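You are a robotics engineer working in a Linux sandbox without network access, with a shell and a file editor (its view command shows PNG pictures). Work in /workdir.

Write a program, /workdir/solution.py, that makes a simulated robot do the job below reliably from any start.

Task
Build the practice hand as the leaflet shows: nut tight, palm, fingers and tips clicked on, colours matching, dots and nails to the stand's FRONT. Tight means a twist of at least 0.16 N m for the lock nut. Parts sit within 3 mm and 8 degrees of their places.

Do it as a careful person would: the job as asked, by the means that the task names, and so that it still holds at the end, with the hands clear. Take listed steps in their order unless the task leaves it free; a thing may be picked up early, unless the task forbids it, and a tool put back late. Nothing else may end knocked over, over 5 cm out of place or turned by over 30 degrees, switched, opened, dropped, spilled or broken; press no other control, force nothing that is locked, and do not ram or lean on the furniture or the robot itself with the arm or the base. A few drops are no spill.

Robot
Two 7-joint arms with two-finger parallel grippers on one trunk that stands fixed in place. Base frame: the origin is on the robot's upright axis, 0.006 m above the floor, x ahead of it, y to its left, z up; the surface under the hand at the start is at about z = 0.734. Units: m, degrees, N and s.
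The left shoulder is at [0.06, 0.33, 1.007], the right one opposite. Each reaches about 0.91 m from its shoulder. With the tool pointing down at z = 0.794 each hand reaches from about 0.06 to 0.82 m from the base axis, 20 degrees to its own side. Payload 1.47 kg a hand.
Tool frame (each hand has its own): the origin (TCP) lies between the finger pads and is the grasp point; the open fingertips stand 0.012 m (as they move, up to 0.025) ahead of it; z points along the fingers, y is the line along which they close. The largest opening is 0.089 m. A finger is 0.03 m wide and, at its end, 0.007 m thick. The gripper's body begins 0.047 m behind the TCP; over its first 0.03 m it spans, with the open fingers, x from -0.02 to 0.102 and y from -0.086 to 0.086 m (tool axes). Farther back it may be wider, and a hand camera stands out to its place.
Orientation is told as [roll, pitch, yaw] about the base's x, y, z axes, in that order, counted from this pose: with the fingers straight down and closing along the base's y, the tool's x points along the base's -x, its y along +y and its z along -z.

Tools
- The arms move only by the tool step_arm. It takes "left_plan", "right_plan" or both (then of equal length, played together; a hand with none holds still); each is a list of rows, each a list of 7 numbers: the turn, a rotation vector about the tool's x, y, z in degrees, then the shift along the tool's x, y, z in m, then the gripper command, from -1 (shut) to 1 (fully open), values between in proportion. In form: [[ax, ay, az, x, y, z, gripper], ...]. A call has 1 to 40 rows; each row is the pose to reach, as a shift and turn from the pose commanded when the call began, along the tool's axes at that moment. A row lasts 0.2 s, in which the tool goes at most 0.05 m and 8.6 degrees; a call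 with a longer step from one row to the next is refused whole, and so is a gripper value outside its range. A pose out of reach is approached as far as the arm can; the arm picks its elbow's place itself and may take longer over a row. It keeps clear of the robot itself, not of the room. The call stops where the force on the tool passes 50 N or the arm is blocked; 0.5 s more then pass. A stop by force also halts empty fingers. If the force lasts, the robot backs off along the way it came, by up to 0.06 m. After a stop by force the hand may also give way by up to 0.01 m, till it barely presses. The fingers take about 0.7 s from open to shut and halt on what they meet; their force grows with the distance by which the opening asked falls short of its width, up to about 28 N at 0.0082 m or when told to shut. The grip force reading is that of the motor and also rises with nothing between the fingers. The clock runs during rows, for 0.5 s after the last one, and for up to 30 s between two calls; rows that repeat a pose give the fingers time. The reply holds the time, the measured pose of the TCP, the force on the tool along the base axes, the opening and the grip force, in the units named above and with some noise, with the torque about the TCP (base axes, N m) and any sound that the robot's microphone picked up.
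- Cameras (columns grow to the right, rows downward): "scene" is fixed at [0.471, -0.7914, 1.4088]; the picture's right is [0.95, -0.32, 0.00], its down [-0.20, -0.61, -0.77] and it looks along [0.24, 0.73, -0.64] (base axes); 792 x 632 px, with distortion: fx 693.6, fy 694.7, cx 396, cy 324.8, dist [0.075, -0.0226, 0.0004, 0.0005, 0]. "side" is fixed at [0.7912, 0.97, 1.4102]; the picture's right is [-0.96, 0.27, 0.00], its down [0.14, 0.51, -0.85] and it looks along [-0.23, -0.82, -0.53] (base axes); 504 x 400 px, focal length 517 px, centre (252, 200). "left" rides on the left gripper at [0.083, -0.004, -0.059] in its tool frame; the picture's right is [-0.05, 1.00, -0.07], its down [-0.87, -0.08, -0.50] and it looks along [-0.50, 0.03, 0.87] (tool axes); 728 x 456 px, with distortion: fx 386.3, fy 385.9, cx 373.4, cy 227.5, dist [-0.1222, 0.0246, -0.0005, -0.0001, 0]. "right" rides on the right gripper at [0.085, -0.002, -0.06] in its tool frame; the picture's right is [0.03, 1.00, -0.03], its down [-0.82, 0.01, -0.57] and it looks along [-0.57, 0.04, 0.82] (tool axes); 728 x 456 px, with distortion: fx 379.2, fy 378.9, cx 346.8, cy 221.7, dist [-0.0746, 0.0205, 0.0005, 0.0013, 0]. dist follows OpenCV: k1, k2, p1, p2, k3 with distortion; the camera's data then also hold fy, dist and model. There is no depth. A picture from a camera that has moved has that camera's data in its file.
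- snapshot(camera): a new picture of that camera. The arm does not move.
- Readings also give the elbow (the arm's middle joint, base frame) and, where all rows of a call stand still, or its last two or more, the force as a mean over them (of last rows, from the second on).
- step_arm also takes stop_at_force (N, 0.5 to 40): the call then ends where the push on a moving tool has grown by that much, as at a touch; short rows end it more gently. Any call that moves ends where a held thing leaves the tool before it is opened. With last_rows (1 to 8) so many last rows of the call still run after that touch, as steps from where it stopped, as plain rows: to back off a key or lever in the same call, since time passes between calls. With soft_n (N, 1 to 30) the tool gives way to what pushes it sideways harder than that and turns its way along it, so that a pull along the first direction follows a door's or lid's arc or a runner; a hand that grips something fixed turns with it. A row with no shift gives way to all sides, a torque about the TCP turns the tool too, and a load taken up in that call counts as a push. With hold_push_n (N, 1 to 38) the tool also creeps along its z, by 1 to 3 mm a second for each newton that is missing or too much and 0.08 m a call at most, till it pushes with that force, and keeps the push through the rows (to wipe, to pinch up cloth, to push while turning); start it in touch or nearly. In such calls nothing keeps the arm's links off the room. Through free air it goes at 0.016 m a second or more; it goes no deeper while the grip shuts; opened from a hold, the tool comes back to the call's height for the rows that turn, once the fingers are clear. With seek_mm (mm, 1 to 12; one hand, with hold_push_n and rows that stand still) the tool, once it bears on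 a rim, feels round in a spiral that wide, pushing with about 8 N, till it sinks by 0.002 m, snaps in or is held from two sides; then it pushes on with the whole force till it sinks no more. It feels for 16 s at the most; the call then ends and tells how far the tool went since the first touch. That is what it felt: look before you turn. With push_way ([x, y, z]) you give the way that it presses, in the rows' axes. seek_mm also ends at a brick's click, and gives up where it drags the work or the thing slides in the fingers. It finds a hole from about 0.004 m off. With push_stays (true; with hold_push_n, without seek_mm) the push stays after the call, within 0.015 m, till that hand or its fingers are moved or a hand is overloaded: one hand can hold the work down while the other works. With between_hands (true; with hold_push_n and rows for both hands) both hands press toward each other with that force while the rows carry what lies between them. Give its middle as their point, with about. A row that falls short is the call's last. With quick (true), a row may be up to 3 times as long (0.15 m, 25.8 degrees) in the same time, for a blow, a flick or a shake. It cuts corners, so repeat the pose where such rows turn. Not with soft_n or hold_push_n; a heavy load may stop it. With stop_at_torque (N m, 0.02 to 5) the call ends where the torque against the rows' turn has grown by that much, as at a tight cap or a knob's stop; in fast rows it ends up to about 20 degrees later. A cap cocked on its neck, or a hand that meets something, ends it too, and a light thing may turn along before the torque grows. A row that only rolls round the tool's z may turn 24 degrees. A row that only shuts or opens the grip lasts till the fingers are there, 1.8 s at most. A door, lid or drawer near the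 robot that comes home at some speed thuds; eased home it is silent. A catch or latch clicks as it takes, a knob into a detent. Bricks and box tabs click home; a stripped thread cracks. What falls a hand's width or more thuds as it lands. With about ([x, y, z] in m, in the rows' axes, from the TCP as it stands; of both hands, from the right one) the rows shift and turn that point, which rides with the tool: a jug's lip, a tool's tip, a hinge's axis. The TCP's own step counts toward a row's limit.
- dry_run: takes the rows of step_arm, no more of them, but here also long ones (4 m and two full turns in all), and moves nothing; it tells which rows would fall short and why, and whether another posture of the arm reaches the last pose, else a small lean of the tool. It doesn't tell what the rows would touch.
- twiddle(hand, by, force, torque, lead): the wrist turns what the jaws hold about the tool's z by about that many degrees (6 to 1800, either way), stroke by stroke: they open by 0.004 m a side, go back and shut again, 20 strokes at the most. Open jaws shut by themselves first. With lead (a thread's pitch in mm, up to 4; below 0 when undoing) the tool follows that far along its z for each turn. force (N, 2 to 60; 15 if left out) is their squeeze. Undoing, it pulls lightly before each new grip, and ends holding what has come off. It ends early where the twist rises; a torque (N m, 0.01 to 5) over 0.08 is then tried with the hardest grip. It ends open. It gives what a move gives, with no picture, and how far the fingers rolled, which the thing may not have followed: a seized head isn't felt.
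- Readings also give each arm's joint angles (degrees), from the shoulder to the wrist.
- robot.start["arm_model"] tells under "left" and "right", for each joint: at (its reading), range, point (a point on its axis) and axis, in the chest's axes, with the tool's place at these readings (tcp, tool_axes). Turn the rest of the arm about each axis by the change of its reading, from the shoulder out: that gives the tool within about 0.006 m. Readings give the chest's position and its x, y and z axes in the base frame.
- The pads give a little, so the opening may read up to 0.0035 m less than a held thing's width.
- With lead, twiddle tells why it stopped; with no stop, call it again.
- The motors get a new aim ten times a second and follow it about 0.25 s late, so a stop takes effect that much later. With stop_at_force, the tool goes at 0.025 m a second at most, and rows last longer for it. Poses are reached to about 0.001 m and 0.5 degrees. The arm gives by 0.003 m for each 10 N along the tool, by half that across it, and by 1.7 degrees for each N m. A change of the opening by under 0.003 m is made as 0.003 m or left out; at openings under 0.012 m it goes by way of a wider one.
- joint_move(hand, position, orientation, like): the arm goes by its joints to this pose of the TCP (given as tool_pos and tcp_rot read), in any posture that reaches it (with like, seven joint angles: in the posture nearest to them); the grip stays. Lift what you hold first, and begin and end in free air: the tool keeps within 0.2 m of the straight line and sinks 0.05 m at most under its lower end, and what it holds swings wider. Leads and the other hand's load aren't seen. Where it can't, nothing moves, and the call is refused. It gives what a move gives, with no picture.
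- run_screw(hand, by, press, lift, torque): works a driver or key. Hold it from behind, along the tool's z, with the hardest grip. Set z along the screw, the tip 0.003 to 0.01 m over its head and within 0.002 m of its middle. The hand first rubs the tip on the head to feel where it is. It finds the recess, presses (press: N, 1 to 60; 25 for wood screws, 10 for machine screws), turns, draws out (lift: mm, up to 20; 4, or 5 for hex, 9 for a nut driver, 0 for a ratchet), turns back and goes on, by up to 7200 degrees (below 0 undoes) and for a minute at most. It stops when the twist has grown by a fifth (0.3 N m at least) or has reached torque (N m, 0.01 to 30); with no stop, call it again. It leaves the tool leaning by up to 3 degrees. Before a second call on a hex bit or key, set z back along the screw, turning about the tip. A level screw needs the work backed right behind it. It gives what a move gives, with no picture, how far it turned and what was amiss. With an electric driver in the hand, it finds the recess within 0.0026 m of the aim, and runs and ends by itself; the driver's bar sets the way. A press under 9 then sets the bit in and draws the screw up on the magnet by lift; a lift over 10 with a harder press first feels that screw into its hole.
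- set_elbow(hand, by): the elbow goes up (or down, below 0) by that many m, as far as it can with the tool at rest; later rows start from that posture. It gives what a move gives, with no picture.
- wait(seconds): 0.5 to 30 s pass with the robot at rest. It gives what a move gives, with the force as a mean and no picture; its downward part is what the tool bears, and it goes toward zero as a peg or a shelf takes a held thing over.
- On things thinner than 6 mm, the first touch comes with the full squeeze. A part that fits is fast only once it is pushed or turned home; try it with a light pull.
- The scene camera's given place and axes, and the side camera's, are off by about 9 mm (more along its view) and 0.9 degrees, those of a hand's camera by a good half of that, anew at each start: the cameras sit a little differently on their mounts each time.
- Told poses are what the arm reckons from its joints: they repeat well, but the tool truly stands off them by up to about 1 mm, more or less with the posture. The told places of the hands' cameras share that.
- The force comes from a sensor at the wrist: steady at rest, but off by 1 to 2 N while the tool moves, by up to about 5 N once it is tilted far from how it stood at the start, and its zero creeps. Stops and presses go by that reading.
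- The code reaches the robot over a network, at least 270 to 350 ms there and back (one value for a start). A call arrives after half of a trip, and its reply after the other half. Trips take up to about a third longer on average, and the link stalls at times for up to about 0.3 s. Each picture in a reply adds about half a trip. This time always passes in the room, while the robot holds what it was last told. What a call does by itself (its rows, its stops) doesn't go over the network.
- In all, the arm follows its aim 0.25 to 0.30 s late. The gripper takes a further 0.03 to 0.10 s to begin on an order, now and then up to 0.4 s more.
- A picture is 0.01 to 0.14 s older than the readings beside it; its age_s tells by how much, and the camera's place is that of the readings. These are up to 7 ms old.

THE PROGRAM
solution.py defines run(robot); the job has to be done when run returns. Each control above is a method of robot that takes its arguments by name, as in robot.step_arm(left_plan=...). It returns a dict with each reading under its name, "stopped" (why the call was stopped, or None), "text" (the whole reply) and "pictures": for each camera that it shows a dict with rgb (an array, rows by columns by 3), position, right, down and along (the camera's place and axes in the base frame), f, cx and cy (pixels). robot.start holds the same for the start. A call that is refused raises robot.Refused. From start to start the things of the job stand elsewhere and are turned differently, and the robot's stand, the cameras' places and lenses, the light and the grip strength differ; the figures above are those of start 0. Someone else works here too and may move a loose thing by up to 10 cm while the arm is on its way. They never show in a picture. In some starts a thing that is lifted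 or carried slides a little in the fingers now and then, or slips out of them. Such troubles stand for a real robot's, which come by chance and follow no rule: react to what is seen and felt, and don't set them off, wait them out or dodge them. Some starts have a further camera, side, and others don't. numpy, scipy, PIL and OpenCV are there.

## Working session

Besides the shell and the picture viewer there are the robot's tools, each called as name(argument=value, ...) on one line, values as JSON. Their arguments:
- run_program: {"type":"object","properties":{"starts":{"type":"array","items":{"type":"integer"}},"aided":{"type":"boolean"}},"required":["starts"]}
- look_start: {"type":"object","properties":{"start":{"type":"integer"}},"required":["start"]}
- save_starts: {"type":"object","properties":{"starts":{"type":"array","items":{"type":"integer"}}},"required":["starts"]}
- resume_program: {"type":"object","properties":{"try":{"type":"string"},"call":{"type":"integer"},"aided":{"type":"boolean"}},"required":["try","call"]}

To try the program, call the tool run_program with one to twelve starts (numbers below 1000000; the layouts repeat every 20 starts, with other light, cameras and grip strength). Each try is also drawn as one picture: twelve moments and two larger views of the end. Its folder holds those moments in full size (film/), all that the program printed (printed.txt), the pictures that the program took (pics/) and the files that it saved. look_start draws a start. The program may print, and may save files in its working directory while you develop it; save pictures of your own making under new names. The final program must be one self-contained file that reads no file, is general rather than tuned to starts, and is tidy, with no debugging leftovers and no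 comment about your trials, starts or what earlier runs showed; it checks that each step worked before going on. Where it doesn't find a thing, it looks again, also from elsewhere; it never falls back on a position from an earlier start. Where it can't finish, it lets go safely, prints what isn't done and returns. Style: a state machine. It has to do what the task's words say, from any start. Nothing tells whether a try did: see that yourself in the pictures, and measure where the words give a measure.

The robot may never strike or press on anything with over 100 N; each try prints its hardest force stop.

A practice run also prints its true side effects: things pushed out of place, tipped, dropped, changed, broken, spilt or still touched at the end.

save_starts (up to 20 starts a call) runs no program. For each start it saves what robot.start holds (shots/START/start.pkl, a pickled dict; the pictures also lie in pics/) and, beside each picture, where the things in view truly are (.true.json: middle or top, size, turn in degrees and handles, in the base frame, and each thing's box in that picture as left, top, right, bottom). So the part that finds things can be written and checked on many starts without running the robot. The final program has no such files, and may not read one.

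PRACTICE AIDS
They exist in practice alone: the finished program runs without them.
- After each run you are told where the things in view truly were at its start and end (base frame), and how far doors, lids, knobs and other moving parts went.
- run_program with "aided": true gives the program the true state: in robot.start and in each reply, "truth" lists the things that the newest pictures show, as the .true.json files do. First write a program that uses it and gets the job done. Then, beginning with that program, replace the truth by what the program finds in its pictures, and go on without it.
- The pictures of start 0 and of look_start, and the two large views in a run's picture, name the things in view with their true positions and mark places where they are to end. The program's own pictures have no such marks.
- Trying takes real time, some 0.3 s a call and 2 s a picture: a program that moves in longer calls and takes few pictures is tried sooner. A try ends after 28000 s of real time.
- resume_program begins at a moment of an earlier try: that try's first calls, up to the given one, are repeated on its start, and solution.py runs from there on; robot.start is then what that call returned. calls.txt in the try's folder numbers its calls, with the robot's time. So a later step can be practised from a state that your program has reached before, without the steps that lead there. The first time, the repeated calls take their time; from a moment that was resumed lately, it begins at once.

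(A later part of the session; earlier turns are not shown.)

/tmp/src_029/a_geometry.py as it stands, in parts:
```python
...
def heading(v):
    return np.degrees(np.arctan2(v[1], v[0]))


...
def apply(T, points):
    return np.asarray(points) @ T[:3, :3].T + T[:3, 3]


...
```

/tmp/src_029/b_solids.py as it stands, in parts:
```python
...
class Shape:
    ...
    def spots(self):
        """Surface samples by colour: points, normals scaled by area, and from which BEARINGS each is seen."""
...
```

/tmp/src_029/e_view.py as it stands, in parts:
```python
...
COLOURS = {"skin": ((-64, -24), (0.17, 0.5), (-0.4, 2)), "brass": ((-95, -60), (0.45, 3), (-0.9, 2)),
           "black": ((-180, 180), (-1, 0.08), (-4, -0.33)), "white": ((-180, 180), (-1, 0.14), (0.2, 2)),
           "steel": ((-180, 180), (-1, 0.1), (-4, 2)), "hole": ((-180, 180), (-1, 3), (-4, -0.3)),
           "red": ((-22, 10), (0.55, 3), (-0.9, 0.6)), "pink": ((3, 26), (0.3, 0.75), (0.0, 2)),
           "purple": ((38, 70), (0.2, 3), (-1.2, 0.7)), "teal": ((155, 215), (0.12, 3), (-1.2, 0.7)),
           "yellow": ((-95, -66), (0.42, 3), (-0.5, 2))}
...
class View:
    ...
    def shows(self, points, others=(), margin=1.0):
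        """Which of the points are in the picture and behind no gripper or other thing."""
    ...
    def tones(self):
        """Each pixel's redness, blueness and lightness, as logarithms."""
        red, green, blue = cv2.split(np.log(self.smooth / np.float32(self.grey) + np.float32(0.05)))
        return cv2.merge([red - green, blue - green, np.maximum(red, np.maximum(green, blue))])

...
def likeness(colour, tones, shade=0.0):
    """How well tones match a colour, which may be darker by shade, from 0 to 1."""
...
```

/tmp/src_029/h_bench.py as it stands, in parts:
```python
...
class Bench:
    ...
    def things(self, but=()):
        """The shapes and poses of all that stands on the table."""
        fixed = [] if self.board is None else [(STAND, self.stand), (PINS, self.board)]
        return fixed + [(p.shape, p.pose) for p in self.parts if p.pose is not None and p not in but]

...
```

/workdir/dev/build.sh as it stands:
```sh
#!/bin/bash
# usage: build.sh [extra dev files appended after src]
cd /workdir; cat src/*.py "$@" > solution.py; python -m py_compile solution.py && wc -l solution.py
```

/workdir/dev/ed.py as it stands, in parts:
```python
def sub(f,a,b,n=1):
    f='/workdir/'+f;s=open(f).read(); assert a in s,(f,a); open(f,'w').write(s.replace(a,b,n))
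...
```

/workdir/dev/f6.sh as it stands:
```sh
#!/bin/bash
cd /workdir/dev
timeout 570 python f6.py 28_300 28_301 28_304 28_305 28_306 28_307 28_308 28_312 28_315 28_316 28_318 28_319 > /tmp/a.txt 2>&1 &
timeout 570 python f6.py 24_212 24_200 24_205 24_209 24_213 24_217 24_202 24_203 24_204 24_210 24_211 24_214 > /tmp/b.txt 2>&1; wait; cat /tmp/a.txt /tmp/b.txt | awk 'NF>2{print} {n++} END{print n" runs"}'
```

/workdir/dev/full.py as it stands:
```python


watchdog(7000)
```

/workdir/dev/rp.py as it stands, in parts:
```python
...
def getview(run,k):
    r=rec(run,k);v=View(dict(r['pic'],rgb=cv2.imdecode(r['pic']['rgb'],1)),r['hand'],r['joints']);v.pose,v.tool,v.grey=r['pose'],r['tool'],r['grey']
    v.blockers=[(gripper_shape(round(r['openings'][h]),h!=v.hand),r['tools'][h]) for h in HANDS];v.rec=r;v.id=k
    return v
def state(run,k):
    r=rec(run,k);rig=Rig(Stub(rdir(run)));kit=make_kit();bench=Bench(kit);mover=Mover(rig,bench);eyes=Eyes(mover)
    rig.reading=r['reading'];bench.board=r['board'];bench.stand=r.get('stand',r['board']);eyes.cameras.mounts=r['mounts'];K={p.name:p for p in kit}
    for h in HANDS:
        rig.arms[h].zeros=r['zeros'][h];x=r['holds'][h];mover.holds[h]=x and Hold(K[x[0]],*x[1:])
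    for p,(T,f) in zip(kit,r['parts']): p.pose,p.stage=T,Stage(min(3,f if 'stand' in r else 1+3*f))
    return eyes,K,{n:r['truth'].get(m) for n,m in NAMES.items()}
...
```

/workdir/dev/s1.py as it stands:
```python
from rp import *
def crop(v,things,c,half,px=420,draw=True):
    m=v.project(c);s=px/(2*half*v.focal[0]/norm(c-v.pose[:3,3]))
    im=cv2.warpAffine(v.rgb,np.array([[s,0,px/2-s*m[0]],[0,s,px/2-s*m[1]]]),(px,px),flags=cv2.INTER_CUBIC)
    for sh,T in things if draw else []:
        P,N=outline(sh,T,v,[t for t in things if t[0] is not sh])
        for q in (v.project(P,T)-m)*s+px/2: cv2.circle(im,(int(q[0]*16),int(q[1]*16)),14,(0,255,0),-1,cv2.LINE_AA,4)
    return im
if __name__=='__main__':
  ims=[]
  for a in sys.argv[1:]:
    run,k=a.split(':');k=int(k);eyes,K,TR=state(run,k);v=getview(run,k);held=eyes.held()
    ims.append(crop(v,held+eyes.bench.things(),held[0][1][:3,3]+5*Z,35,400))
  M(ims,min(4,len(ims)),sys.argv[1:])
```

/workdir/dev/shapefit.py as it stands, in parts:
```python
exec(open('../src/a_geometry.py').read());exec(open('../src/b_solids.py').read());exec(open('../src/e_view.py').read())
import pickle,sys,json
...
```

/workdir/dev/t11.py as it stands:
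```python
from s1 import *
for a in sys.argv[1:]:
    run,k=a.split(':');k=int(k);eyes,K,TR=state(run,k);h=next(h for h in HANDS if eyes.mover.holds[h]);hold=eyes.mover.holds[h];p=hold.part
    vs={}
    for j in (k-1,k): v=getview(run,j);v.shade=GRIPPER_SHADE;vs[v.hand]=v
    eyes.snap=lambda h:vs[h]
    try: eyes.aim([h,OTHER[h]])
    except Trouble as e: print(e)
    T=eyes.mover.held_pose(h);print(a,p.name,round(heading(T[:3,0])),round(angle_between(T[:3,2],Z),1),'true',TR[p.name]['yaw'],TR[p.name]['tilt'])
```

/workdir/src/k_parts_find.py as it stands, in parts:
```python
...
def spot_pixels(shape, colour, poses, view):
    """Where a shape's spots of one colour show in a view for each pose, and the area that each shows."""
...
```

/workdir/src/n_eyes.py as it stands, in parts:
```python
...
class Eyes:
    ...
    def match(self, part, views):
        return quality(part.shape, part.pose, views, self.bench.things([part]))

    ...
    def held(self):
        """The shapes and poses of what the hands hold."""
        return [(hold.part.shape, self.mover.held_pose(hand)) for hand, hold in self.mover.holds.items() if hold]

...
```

```bash
cd /workdir && grep -v ' joint ' runs/030_start416/log.txt | grep -v snap | cut -c1-190 | head -90
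```

```text
  1028 t1936 wait r [731.7  59.  934.8] F [2.2 1.  1.4] Tz-0.11 w18.9 {'seconds': 1} 
  1029 t1938 step_ r [731.5  59.2 934.9] F [-0.9 -0.6  1.2] Tz-0.11 w25.7  
  1030 t1940 step_ r [731.5  61.7 944.3] F [-0.5 -0.8  1. ] Tz-0.04 w25.7 {'stop_at_force': 5.0} 
  1031 t1941 step_ r [730.9  62.1 944.7] F [-2.1 -0.7  1. ] Tz-0.01 w19.5  
  1032 t1942 step_ r [731.7  62.3 947.1] F [-1.4 -1.4  3.6] Tz-0.01 w19.5 {'stop_at_force': 6} {'stopped': 'row 3: touch'}
  1033 t1946 step_ r [731.5  62.3 946.2] F [-2.1 -1.6  3.7] Tz-0.05 w19.5  
  1034 t1955 step_ r [731.6  62.3 983. ] F [-0.8 -0.7  0.6] Tz-0.08 w19.5 {'stop_at_force': 6} 
sight_held (0s) q0.43 [735.1  72.1 968.6] tilt 1.1 yaw -88.8 | err [ 1.1  2.1 -0.4] true tilt 22 yaw -93.0 inhand [-22.1  -0.2  24. ]
withdraw left
withdraw right
  1036 t1960 step_ r [ 731.1   62.4 1078. ] F [-0.5 -0.4  0.6] Tz-0.06 w19.5 {'stop_at_force': 10} 
set_down right
sight_held (0s) q0.53 [670.2 246.2 800.4] tilt 0.1 yaw -85.7 | err [ 0.2  1.2 -0.6] true tilt 23 yaw -90.0 inhand [-22.2  -0.3  24.1]
  1046 t1978 step_ r [667.1 235.3 779.3] F [-0.6 -0.6  0.9] Tz-0.05 w19.5 {'stop_at_force': 5.0} 
  1047 t1981 step_ r [666.9 235.2 777.1] F [-0.5 -0.4  1.5] Tz-0.08 w19.5 {'stop_at_force': 2.5} {'stopped': 'row 8: touch'}
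release thumb tip
  1048 t1982 step_ r [666.8 235.2 777. ] F [-0.8 -0.7  1. ] Tz-0.08 w26.7  
  1049 t1984 step_ r [657.7 201.8 795.1] F [-0.9 -0.4  1. ] Tz-0.10 w26.7 {'stop_at_force': 10} 
  1050 t1988 step_ r [658.2 201.8 853.9] F [-0.7 -0.6  0.8] Tz-0.07 w26.7 {'stop_at_force': 10} 
inspect (1s) thumb tip [670.7 250.9 760.6] tilt 0.0 yaw -89.2 | err [ 1.7 -0.1  0.6] true tilt 0 yaw -91.0
plan (1s) thumb tip: right merit 0.58 th65 ph-20 w19.5 cost 3.1 to [738.1  77.  910.1] seats=True 
pick thumb tip
  1068 t2019 step_ r [ 459.9 -396.  1098. ] F [ 1.4 -0.2 -0.8] Tz0.02 w31.9  
confirm (0s) thumb tip q0.66 [670.2 250.4 760.5] tilt 0.4 yaw -87.2 | err [ 1.2 -0.6  0.5] true tilt 0 yaw -91.0
  1075 t2032 step_ r [664.9 231.8 774.2] F [-0.7 -0.6  0.7] Tz-0.07 w31.9 {'stop_at_force': 5.0} 
  1076 t2034 step_ r [665.2 235.9 772. ] F [-0.3 -0.5  0.7] Tz-0.04 w31.9 {'stop_at_force': 5.0} 
  1077 t2035 step_ r [665.  235.7 772.4] F [-0.4 -0.2  1.4] Tz-0.02 w19.5  
  1078 t2038 step_ r [665.  235.4 812.7] F [-0.6 -0.7  0.4] Tz-0.05 w19.5 {'stop_at_force': 12} 
sight_held (0s) q1.00 [669.9 250.3 800.1] tilt 2.9 yaw -87.8 | err [ 0.9 -0.7  0.1] true tilt 1 yaw -93.0 inhand [-20.   -0.1  26.6]
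put_on right
sight_held (0s) q0.90 [ 737.5   76.9 1022.4] tilt 0.1 yaw -87.3 | err [ 0.5 -1.1 -0.6] true tilt 1 yaw -97.0 inhand [-20.1  -0.1  26.7]
  1085 t2052 step_ r [732.5  62.1 955.1] F [-0.5 -0.5  0.6] Tz-0.05 w19.2 {'stop_at_force': 5.0} 
track (1s) s[0.85, 0.85, 0.85] [735.9 136.5] -90.7 true [735. 137.] -91.0
sight_held (0s) q0.90 [737.1  76.9 944.5] tilt 0.6 yaw -87.1 | err [ 0.1 -1.1  1.5] true tilt 1 yaw -97.0 inhand [-18.7  -0.5  25.6]
aim (2s) 2 [729.5  61.  938.1] move [ -2.   -1.8 -17.4] turn [-0.4  0.4 -3.6]
  1093 t2065 step_ r [729.   60.5 950.6] F [-0.6 -0.6  0.5] Tz-0.05 w19.2 {'stop_at_force': 5.0} 
track (1s) s[0.85, 0.85, 0.85] [735.9 136.6] -90.7 true [735. 137.] -91.0
sight_held (0s) q0.82 [734.7  74.8 939.4] tilt 0.3 yaw -90.5 | err [-0.3 -1.2  1.4] true tilt 1 yaw -101.0 inhand [-18.9  -0.4  25.7]
aim (2s) 2 [729.   61.2 938.5] move [ -0.1   0.5 -12.2] turn [-0.3  0.2 -0.2]
  1096 t2068 step_ r [728.4  62.2 951. ] F [-0.3 -0.4  0.7] Tz-0.02 w19.2 {'stop_at_force': 5.0} 
  1097 t2072 step_ r [729.1  61.6 945.7] F [-0.3 -0.4  1.7] Tz-0.05 w19.2 {'stop_at_force': 4} {'stopped': 'row 15: touch'}
  1098 t2074 step_ r [728.8  61.5 945.7] F [ 1.9 -0.8  5. ] Tz-0.05 w19.2  
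bear (0s) 6 load [ 2.2 -0.4  4.3] turned [ 0.  -0.2  0.2] off [-0.2  0.4  7.3]
  1099 t2076 step_ r [729.   61.5 945.4] F [ 2.1 -0.8 10.3] Tz-0.02 w19.2  
bear (0s) 11 load [ 2.4 -0.4  9.6] turned [-0.1 -0.   0.1] off [-0.1  0.3  6.9]
  1100 t2078 step_ r [729.1  61.5 945.4] F [ 0.1 -2.1 15.4] Tz0.14 w19.2  
bear (0s) 16 load [ 0.4 -1.7 14.7] turned [-0.   0.2 -0. ] off [-0.   0.3  6.9]
  1101 t2080 step_ r [729.   61.4 945.3] F [ 1.  -2.4 19.5] Tz0.03 w19.2  
bear (0s) 21 load [ 1.3 -2.  18.8] turned [ 0.1  0.1 -0.1] off [-0.1  0.3  6.8]
  1102 t2081 step_ r [730.4  61.1 944.2] F [ 0.8 -2.4 19.2] Tz-0.05 w19.2  
  1103 t2083 step_ r [730.4  61.1 944.2] F [ 1.2 -2.2 19. ] Tz-0.01 w19.2  
bear (0s) 18 load [ 1.5 -1.8 18.3] turned [ 0.1  0.2 -0.2] off [0.3 0.3 5.7]
  1104 t2084 step_ r [731.5  60.5 942.3] F [ 1.9 -2.1 17.3] Tz-0.14 w18.9  
  1105 t2086 step_ r [731.7  60.7 942.3] F [-0.2 -3.1 17.7] Tz-0.12 w18.9  
bear (0s) 18 load [ 0.1 -2.7 17. ] turned [-0.4  0.4  0.1] off [0.4 0.  3.7]
slide_on (0s) thumb tip k0 True off [0.4 0.  3.7]
  1106 t2088 step_ r [731.6  60.5 942.1] F [-2.1 -3.2 13.4] Tz-0.05 w18.9  
bear (0s) 11 load [-1.8 -2.8 12.7] turned [ 0.3 -0.1  0.2] off [0.5 0.1 3.7]
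  1107 t2092 step_ r [731.3  60.6 941.5] F [-2.3 -3.3 12.2] Tz-0.04 w18.9  
  1108 t2094 step_ r [731.   60.5 941.4] F [ 0.7 -1.8 14.7] Tz0.03 w18.9  
bear (0s) 14 load [ 1.  -1.4 14. ] turned [ 0.1 -0.4 -0. ] off [0.1 0.  2.9]
  1109 t2097 step_ r [731.   60.1 940.4] F [ 0.3 -1.7 14. ] Tz-0.10 w19.2  
  1110 t2099 step_ r [731.1  60.2 940.3] F [ 0.1 -2.1 15.6] Tz-0.09 w19.2  
bear (0s) 16 load [ 0.4 -1.7 14.9] turned [-0.1  0.   0.1] off [-0.1 -0.4  1.8]
bear (0s) 21 load [ 1.7 -1.7 16.9] turned [ 0.1 -0.  -0.1] off [-0.2 -0.2 -0.6] CLICK
  1112 t2103 step_ r [730.7  60.3 937.9] F [2.5 0.9 1.8] Tz-0.10 w19.2  
release thumb tip clicks 1 off [-0.2 -0.2 -0.6]
  1113 t2104 step_ r [730.2  60.3 937.8] F [-0.8 -0.6  0.6] Tz-0.10 w26.7  
  1114 t2107 step_ r [722.2  27.9 953.1] F [-0.8 -0.4  0.5] Tz-0.10 w26.7 {'stop_at_force': 10} 
track (1s) s[0.84, 0.84, 0.84] [736.1 136.8] -90.8 true [735. 138.] -91.0
on_seat (1s) thumb tip q0.67 [ 0.1 -0.6  0.2] [-2.4  0.6 -0.1] SEAT [734.9  75.8 926.8] tilt 0.0 yaw -90.8 | err [ 0.9 -0.2 -0.2] true tilt 3 yaw -94.0
```

```bash
cd /workdir/dev && ./build.sh dev/logger.py dev/full.py && cat > t12.py <<'E'
from s1 import *
import re
out={}
for d in sorted(glob.glob('/workdir/runs/02[489]_*')):
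    L=open(d+'/log.txt').read().split('\n');cur=None
    for l in L:
        m=re.match(r'plan \(\d+s\) (\w+ finger): (\w+) .*seats=True',l)
        if l.startswith('plan'): cur=m
        if not cur: continue
        m=re.match(r'  (\d+) snap',l)
        if m: k=int(m[1])
        if l.startswith('aim'):
            cur=None;eyes,K,TR=state(d,k);(shape,T),=eyes.held();v=getview(d,k);c=shape.marks[0].colour
            (px,),(ar,)=spot_pixels(shape,c,T[None],v);sh=v.shows(apply(T,shape.spots[c][0]),eyes.bench.things())&(ar>0)
            if sh.sum()>4:
                u,w=px[sh].round().astype(int).T;t=v.tones[w,u];t0=np.median(t,0)
                out.setdefault(c,[]).append((round(float(likeness(c,t,0.9).mean()),2),round(heading(t0)),round(float(np.hypot(*t0[:2])),2),round(float(t0[2]),1),d[-3:]))
for c,o in out.items(): print(c,COLOURS[c],len(o),*sorted(o)[:12],sep='\n   ');a=np.array([x[1:4] for x in o]);print('  pct',np.percentile(a,[0,10,50,90,100],axis=0).T.round(2).tolist())
E
timeout 500 python t12.py
```

```text
2715 solution.py
pink
   ((3, 26), (0.3, 0.75), (0.0, 2))
   37
   (0.39, -17, 0.44, -0.1, '416')
   (0.56, 0, 0.64, 0.3, '401')
   (0.6, 3, 0.59, 0.1, '316')
   (0.61, 7, 0.57, -0.2, '307')
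   (0.64, 24, 0.79, 0.2, '416')
   (0.66, 24, 0.54, 0.1, '300')
   (0.73, 19, 0.63, -0.0, '210')
   (0.77, 15, 0.64, 0.2, '400')
   (0.79, 19, 0.76, 0.4, '205')
   (0.83, 28, 0.75, 0.3, '414')
   (0.85, 28, 0.67, 0.3, '403')
   (0.86, 12, 0.66, 0.1, '410')
  pct [[-17.0, 6.2, 19.0, 24.0, 28.0], [0.44, 0.59, 0.66, 0.73, 0.79], [-0.2, 0.0, 0.2, 0.4, 0.4]]
purple
   ((38, 70), (0.2, 3), (-1.2, 0.7))
   36
   (0.0, -40, 0.41, 0.1, '304')
   (0.46, 26, 0.46, -0.3, '319')
   (0.63, 43, 0.69, -0.1, '210')
   (0.64, 41, 0.56, -0.3, '209')
   (0.82, 52, 0.96, -0.2, '400')
   (0.85, 51, 0.92, -0.2, '409')
   (0.89, 51, 1.0, -0.0, '316')
   (0.93, 48, 1.02, -0.3, '315')
   (0.94, 58, 0.89, -0.3, '300')
   (0.97, 54, 0.97, -0.2, '402')
   (0.97, 54, 1.09, -0.1, '304')
   (1.0, 46, 1.07, -0.5, '204')
  pct [[-40.0, 44.5, 52.0, 55.0, 58.0], [0.41, 0.79, 0.99, 1.08, 1.14], [-0.5, -0.3, -0.2, -0.1, 0.1]]
teal
   ((155, 215), (0.12, 3), (-1.2, 0.7))
   35
   (0.35, -52, 0.16, -0.3, '411')
   (0.54, -166, 0.39, -0.2, '319')
   (0.62, -167, 0.19, -0.4, '213')
   (0.92, 179, 0.91, -0.4, '400')
   (0.99, -173, 0.89, -0.3, '414')
   (1.0, -180, 1.03, -0.3, '212')
   (1.0, -179, 0.89, -0.3, '409')
   (1.0, -179, 1.11, -0.1, '402')
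   (1.0, -178, 0.91, -0.3, '315')
   (1.0, -178, 0.91, -0.2, '408')
   (1.0, -178, 1.05, -0.1, '203')
   (1.0, -177, 0.88, -0.4, '307')
  pct [[-180.0, -178.0, -173.0, 178.0, 179.0], [0.16, 0.65, 0.98, 1.16, 1.22], [-0.8, -0.6, -0.3, -0.1, 0.0]]
yellow
   ((-95, -66), (0.42, 3), (-0.5, 2))
   29
   (0.67, -72, 0.93, -0.3, '409')
   (0.76, -74, 1.31, -0.3, '416')
   (0.98, -75, 1.19, -0.1, '319')
   (1.0, -84, 2.14, -0.1, '316')
   (1.0, -83, 1.81, 0.0, '413')
   (1.0, -82, 1.65, -0.3, '213')
   (1.0, -82, 1.81, -0.2, '417')
   (1.0, -82, 2.17, -0.0, '205')
   (1.0, -81, 1.63, -0.3, '410')
   (1.0, -81, 1.64, -0.1, '217')
   (1.0, -80, 1.16, -0.3, '209')
   (1.0, -80, 1.4, 0.0, '312')
  pct [[-84.0, -82.0, -78.0, -74.0, -72.0], [0.93, 1.04, 1.31, 1.81, 2.17], [-0.3, -0.3, -0.1, 0.0, 0.2]]
red
   ((-22, 10), (0.55, 3), (-0.9, 0.6))
   3
   (0.73, 12, 1.71, -0.3, '416')
   (0.98, 7, 1.34, -0.8, '410')
   (1.0, 7, 1.35, -0.3, '306')
  pct [[7.0, 7.0, 7.0, 11.0, 12.0], [1.34, 1.34, 1.35, 1.64, 1.71], [-0.8, -0.7, -0.3, -0.3, -0.3]]
```

```bash
cd /workdir/dev && python - <<'E'
from ed import *
sub('src/e_view.py','"pink": ((3, 26), (0.3, 0.75), (0.0, 2))','"pink": ((3, 28), (0.3, 0.82), (0.0, 2))')
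E
./build.sh dev/logger.py dev/full.py; timeout 100 python t11.py 29_416:570; ./f6.sh; rm -rf /tmp/src_031; cp -r /workdir/src /tmp/src_031
```

```text
2715 solution.py
29_416:570 index finger -87 1.5 true -86.0 1
28_300 30s MISS little tip
24 runs
```

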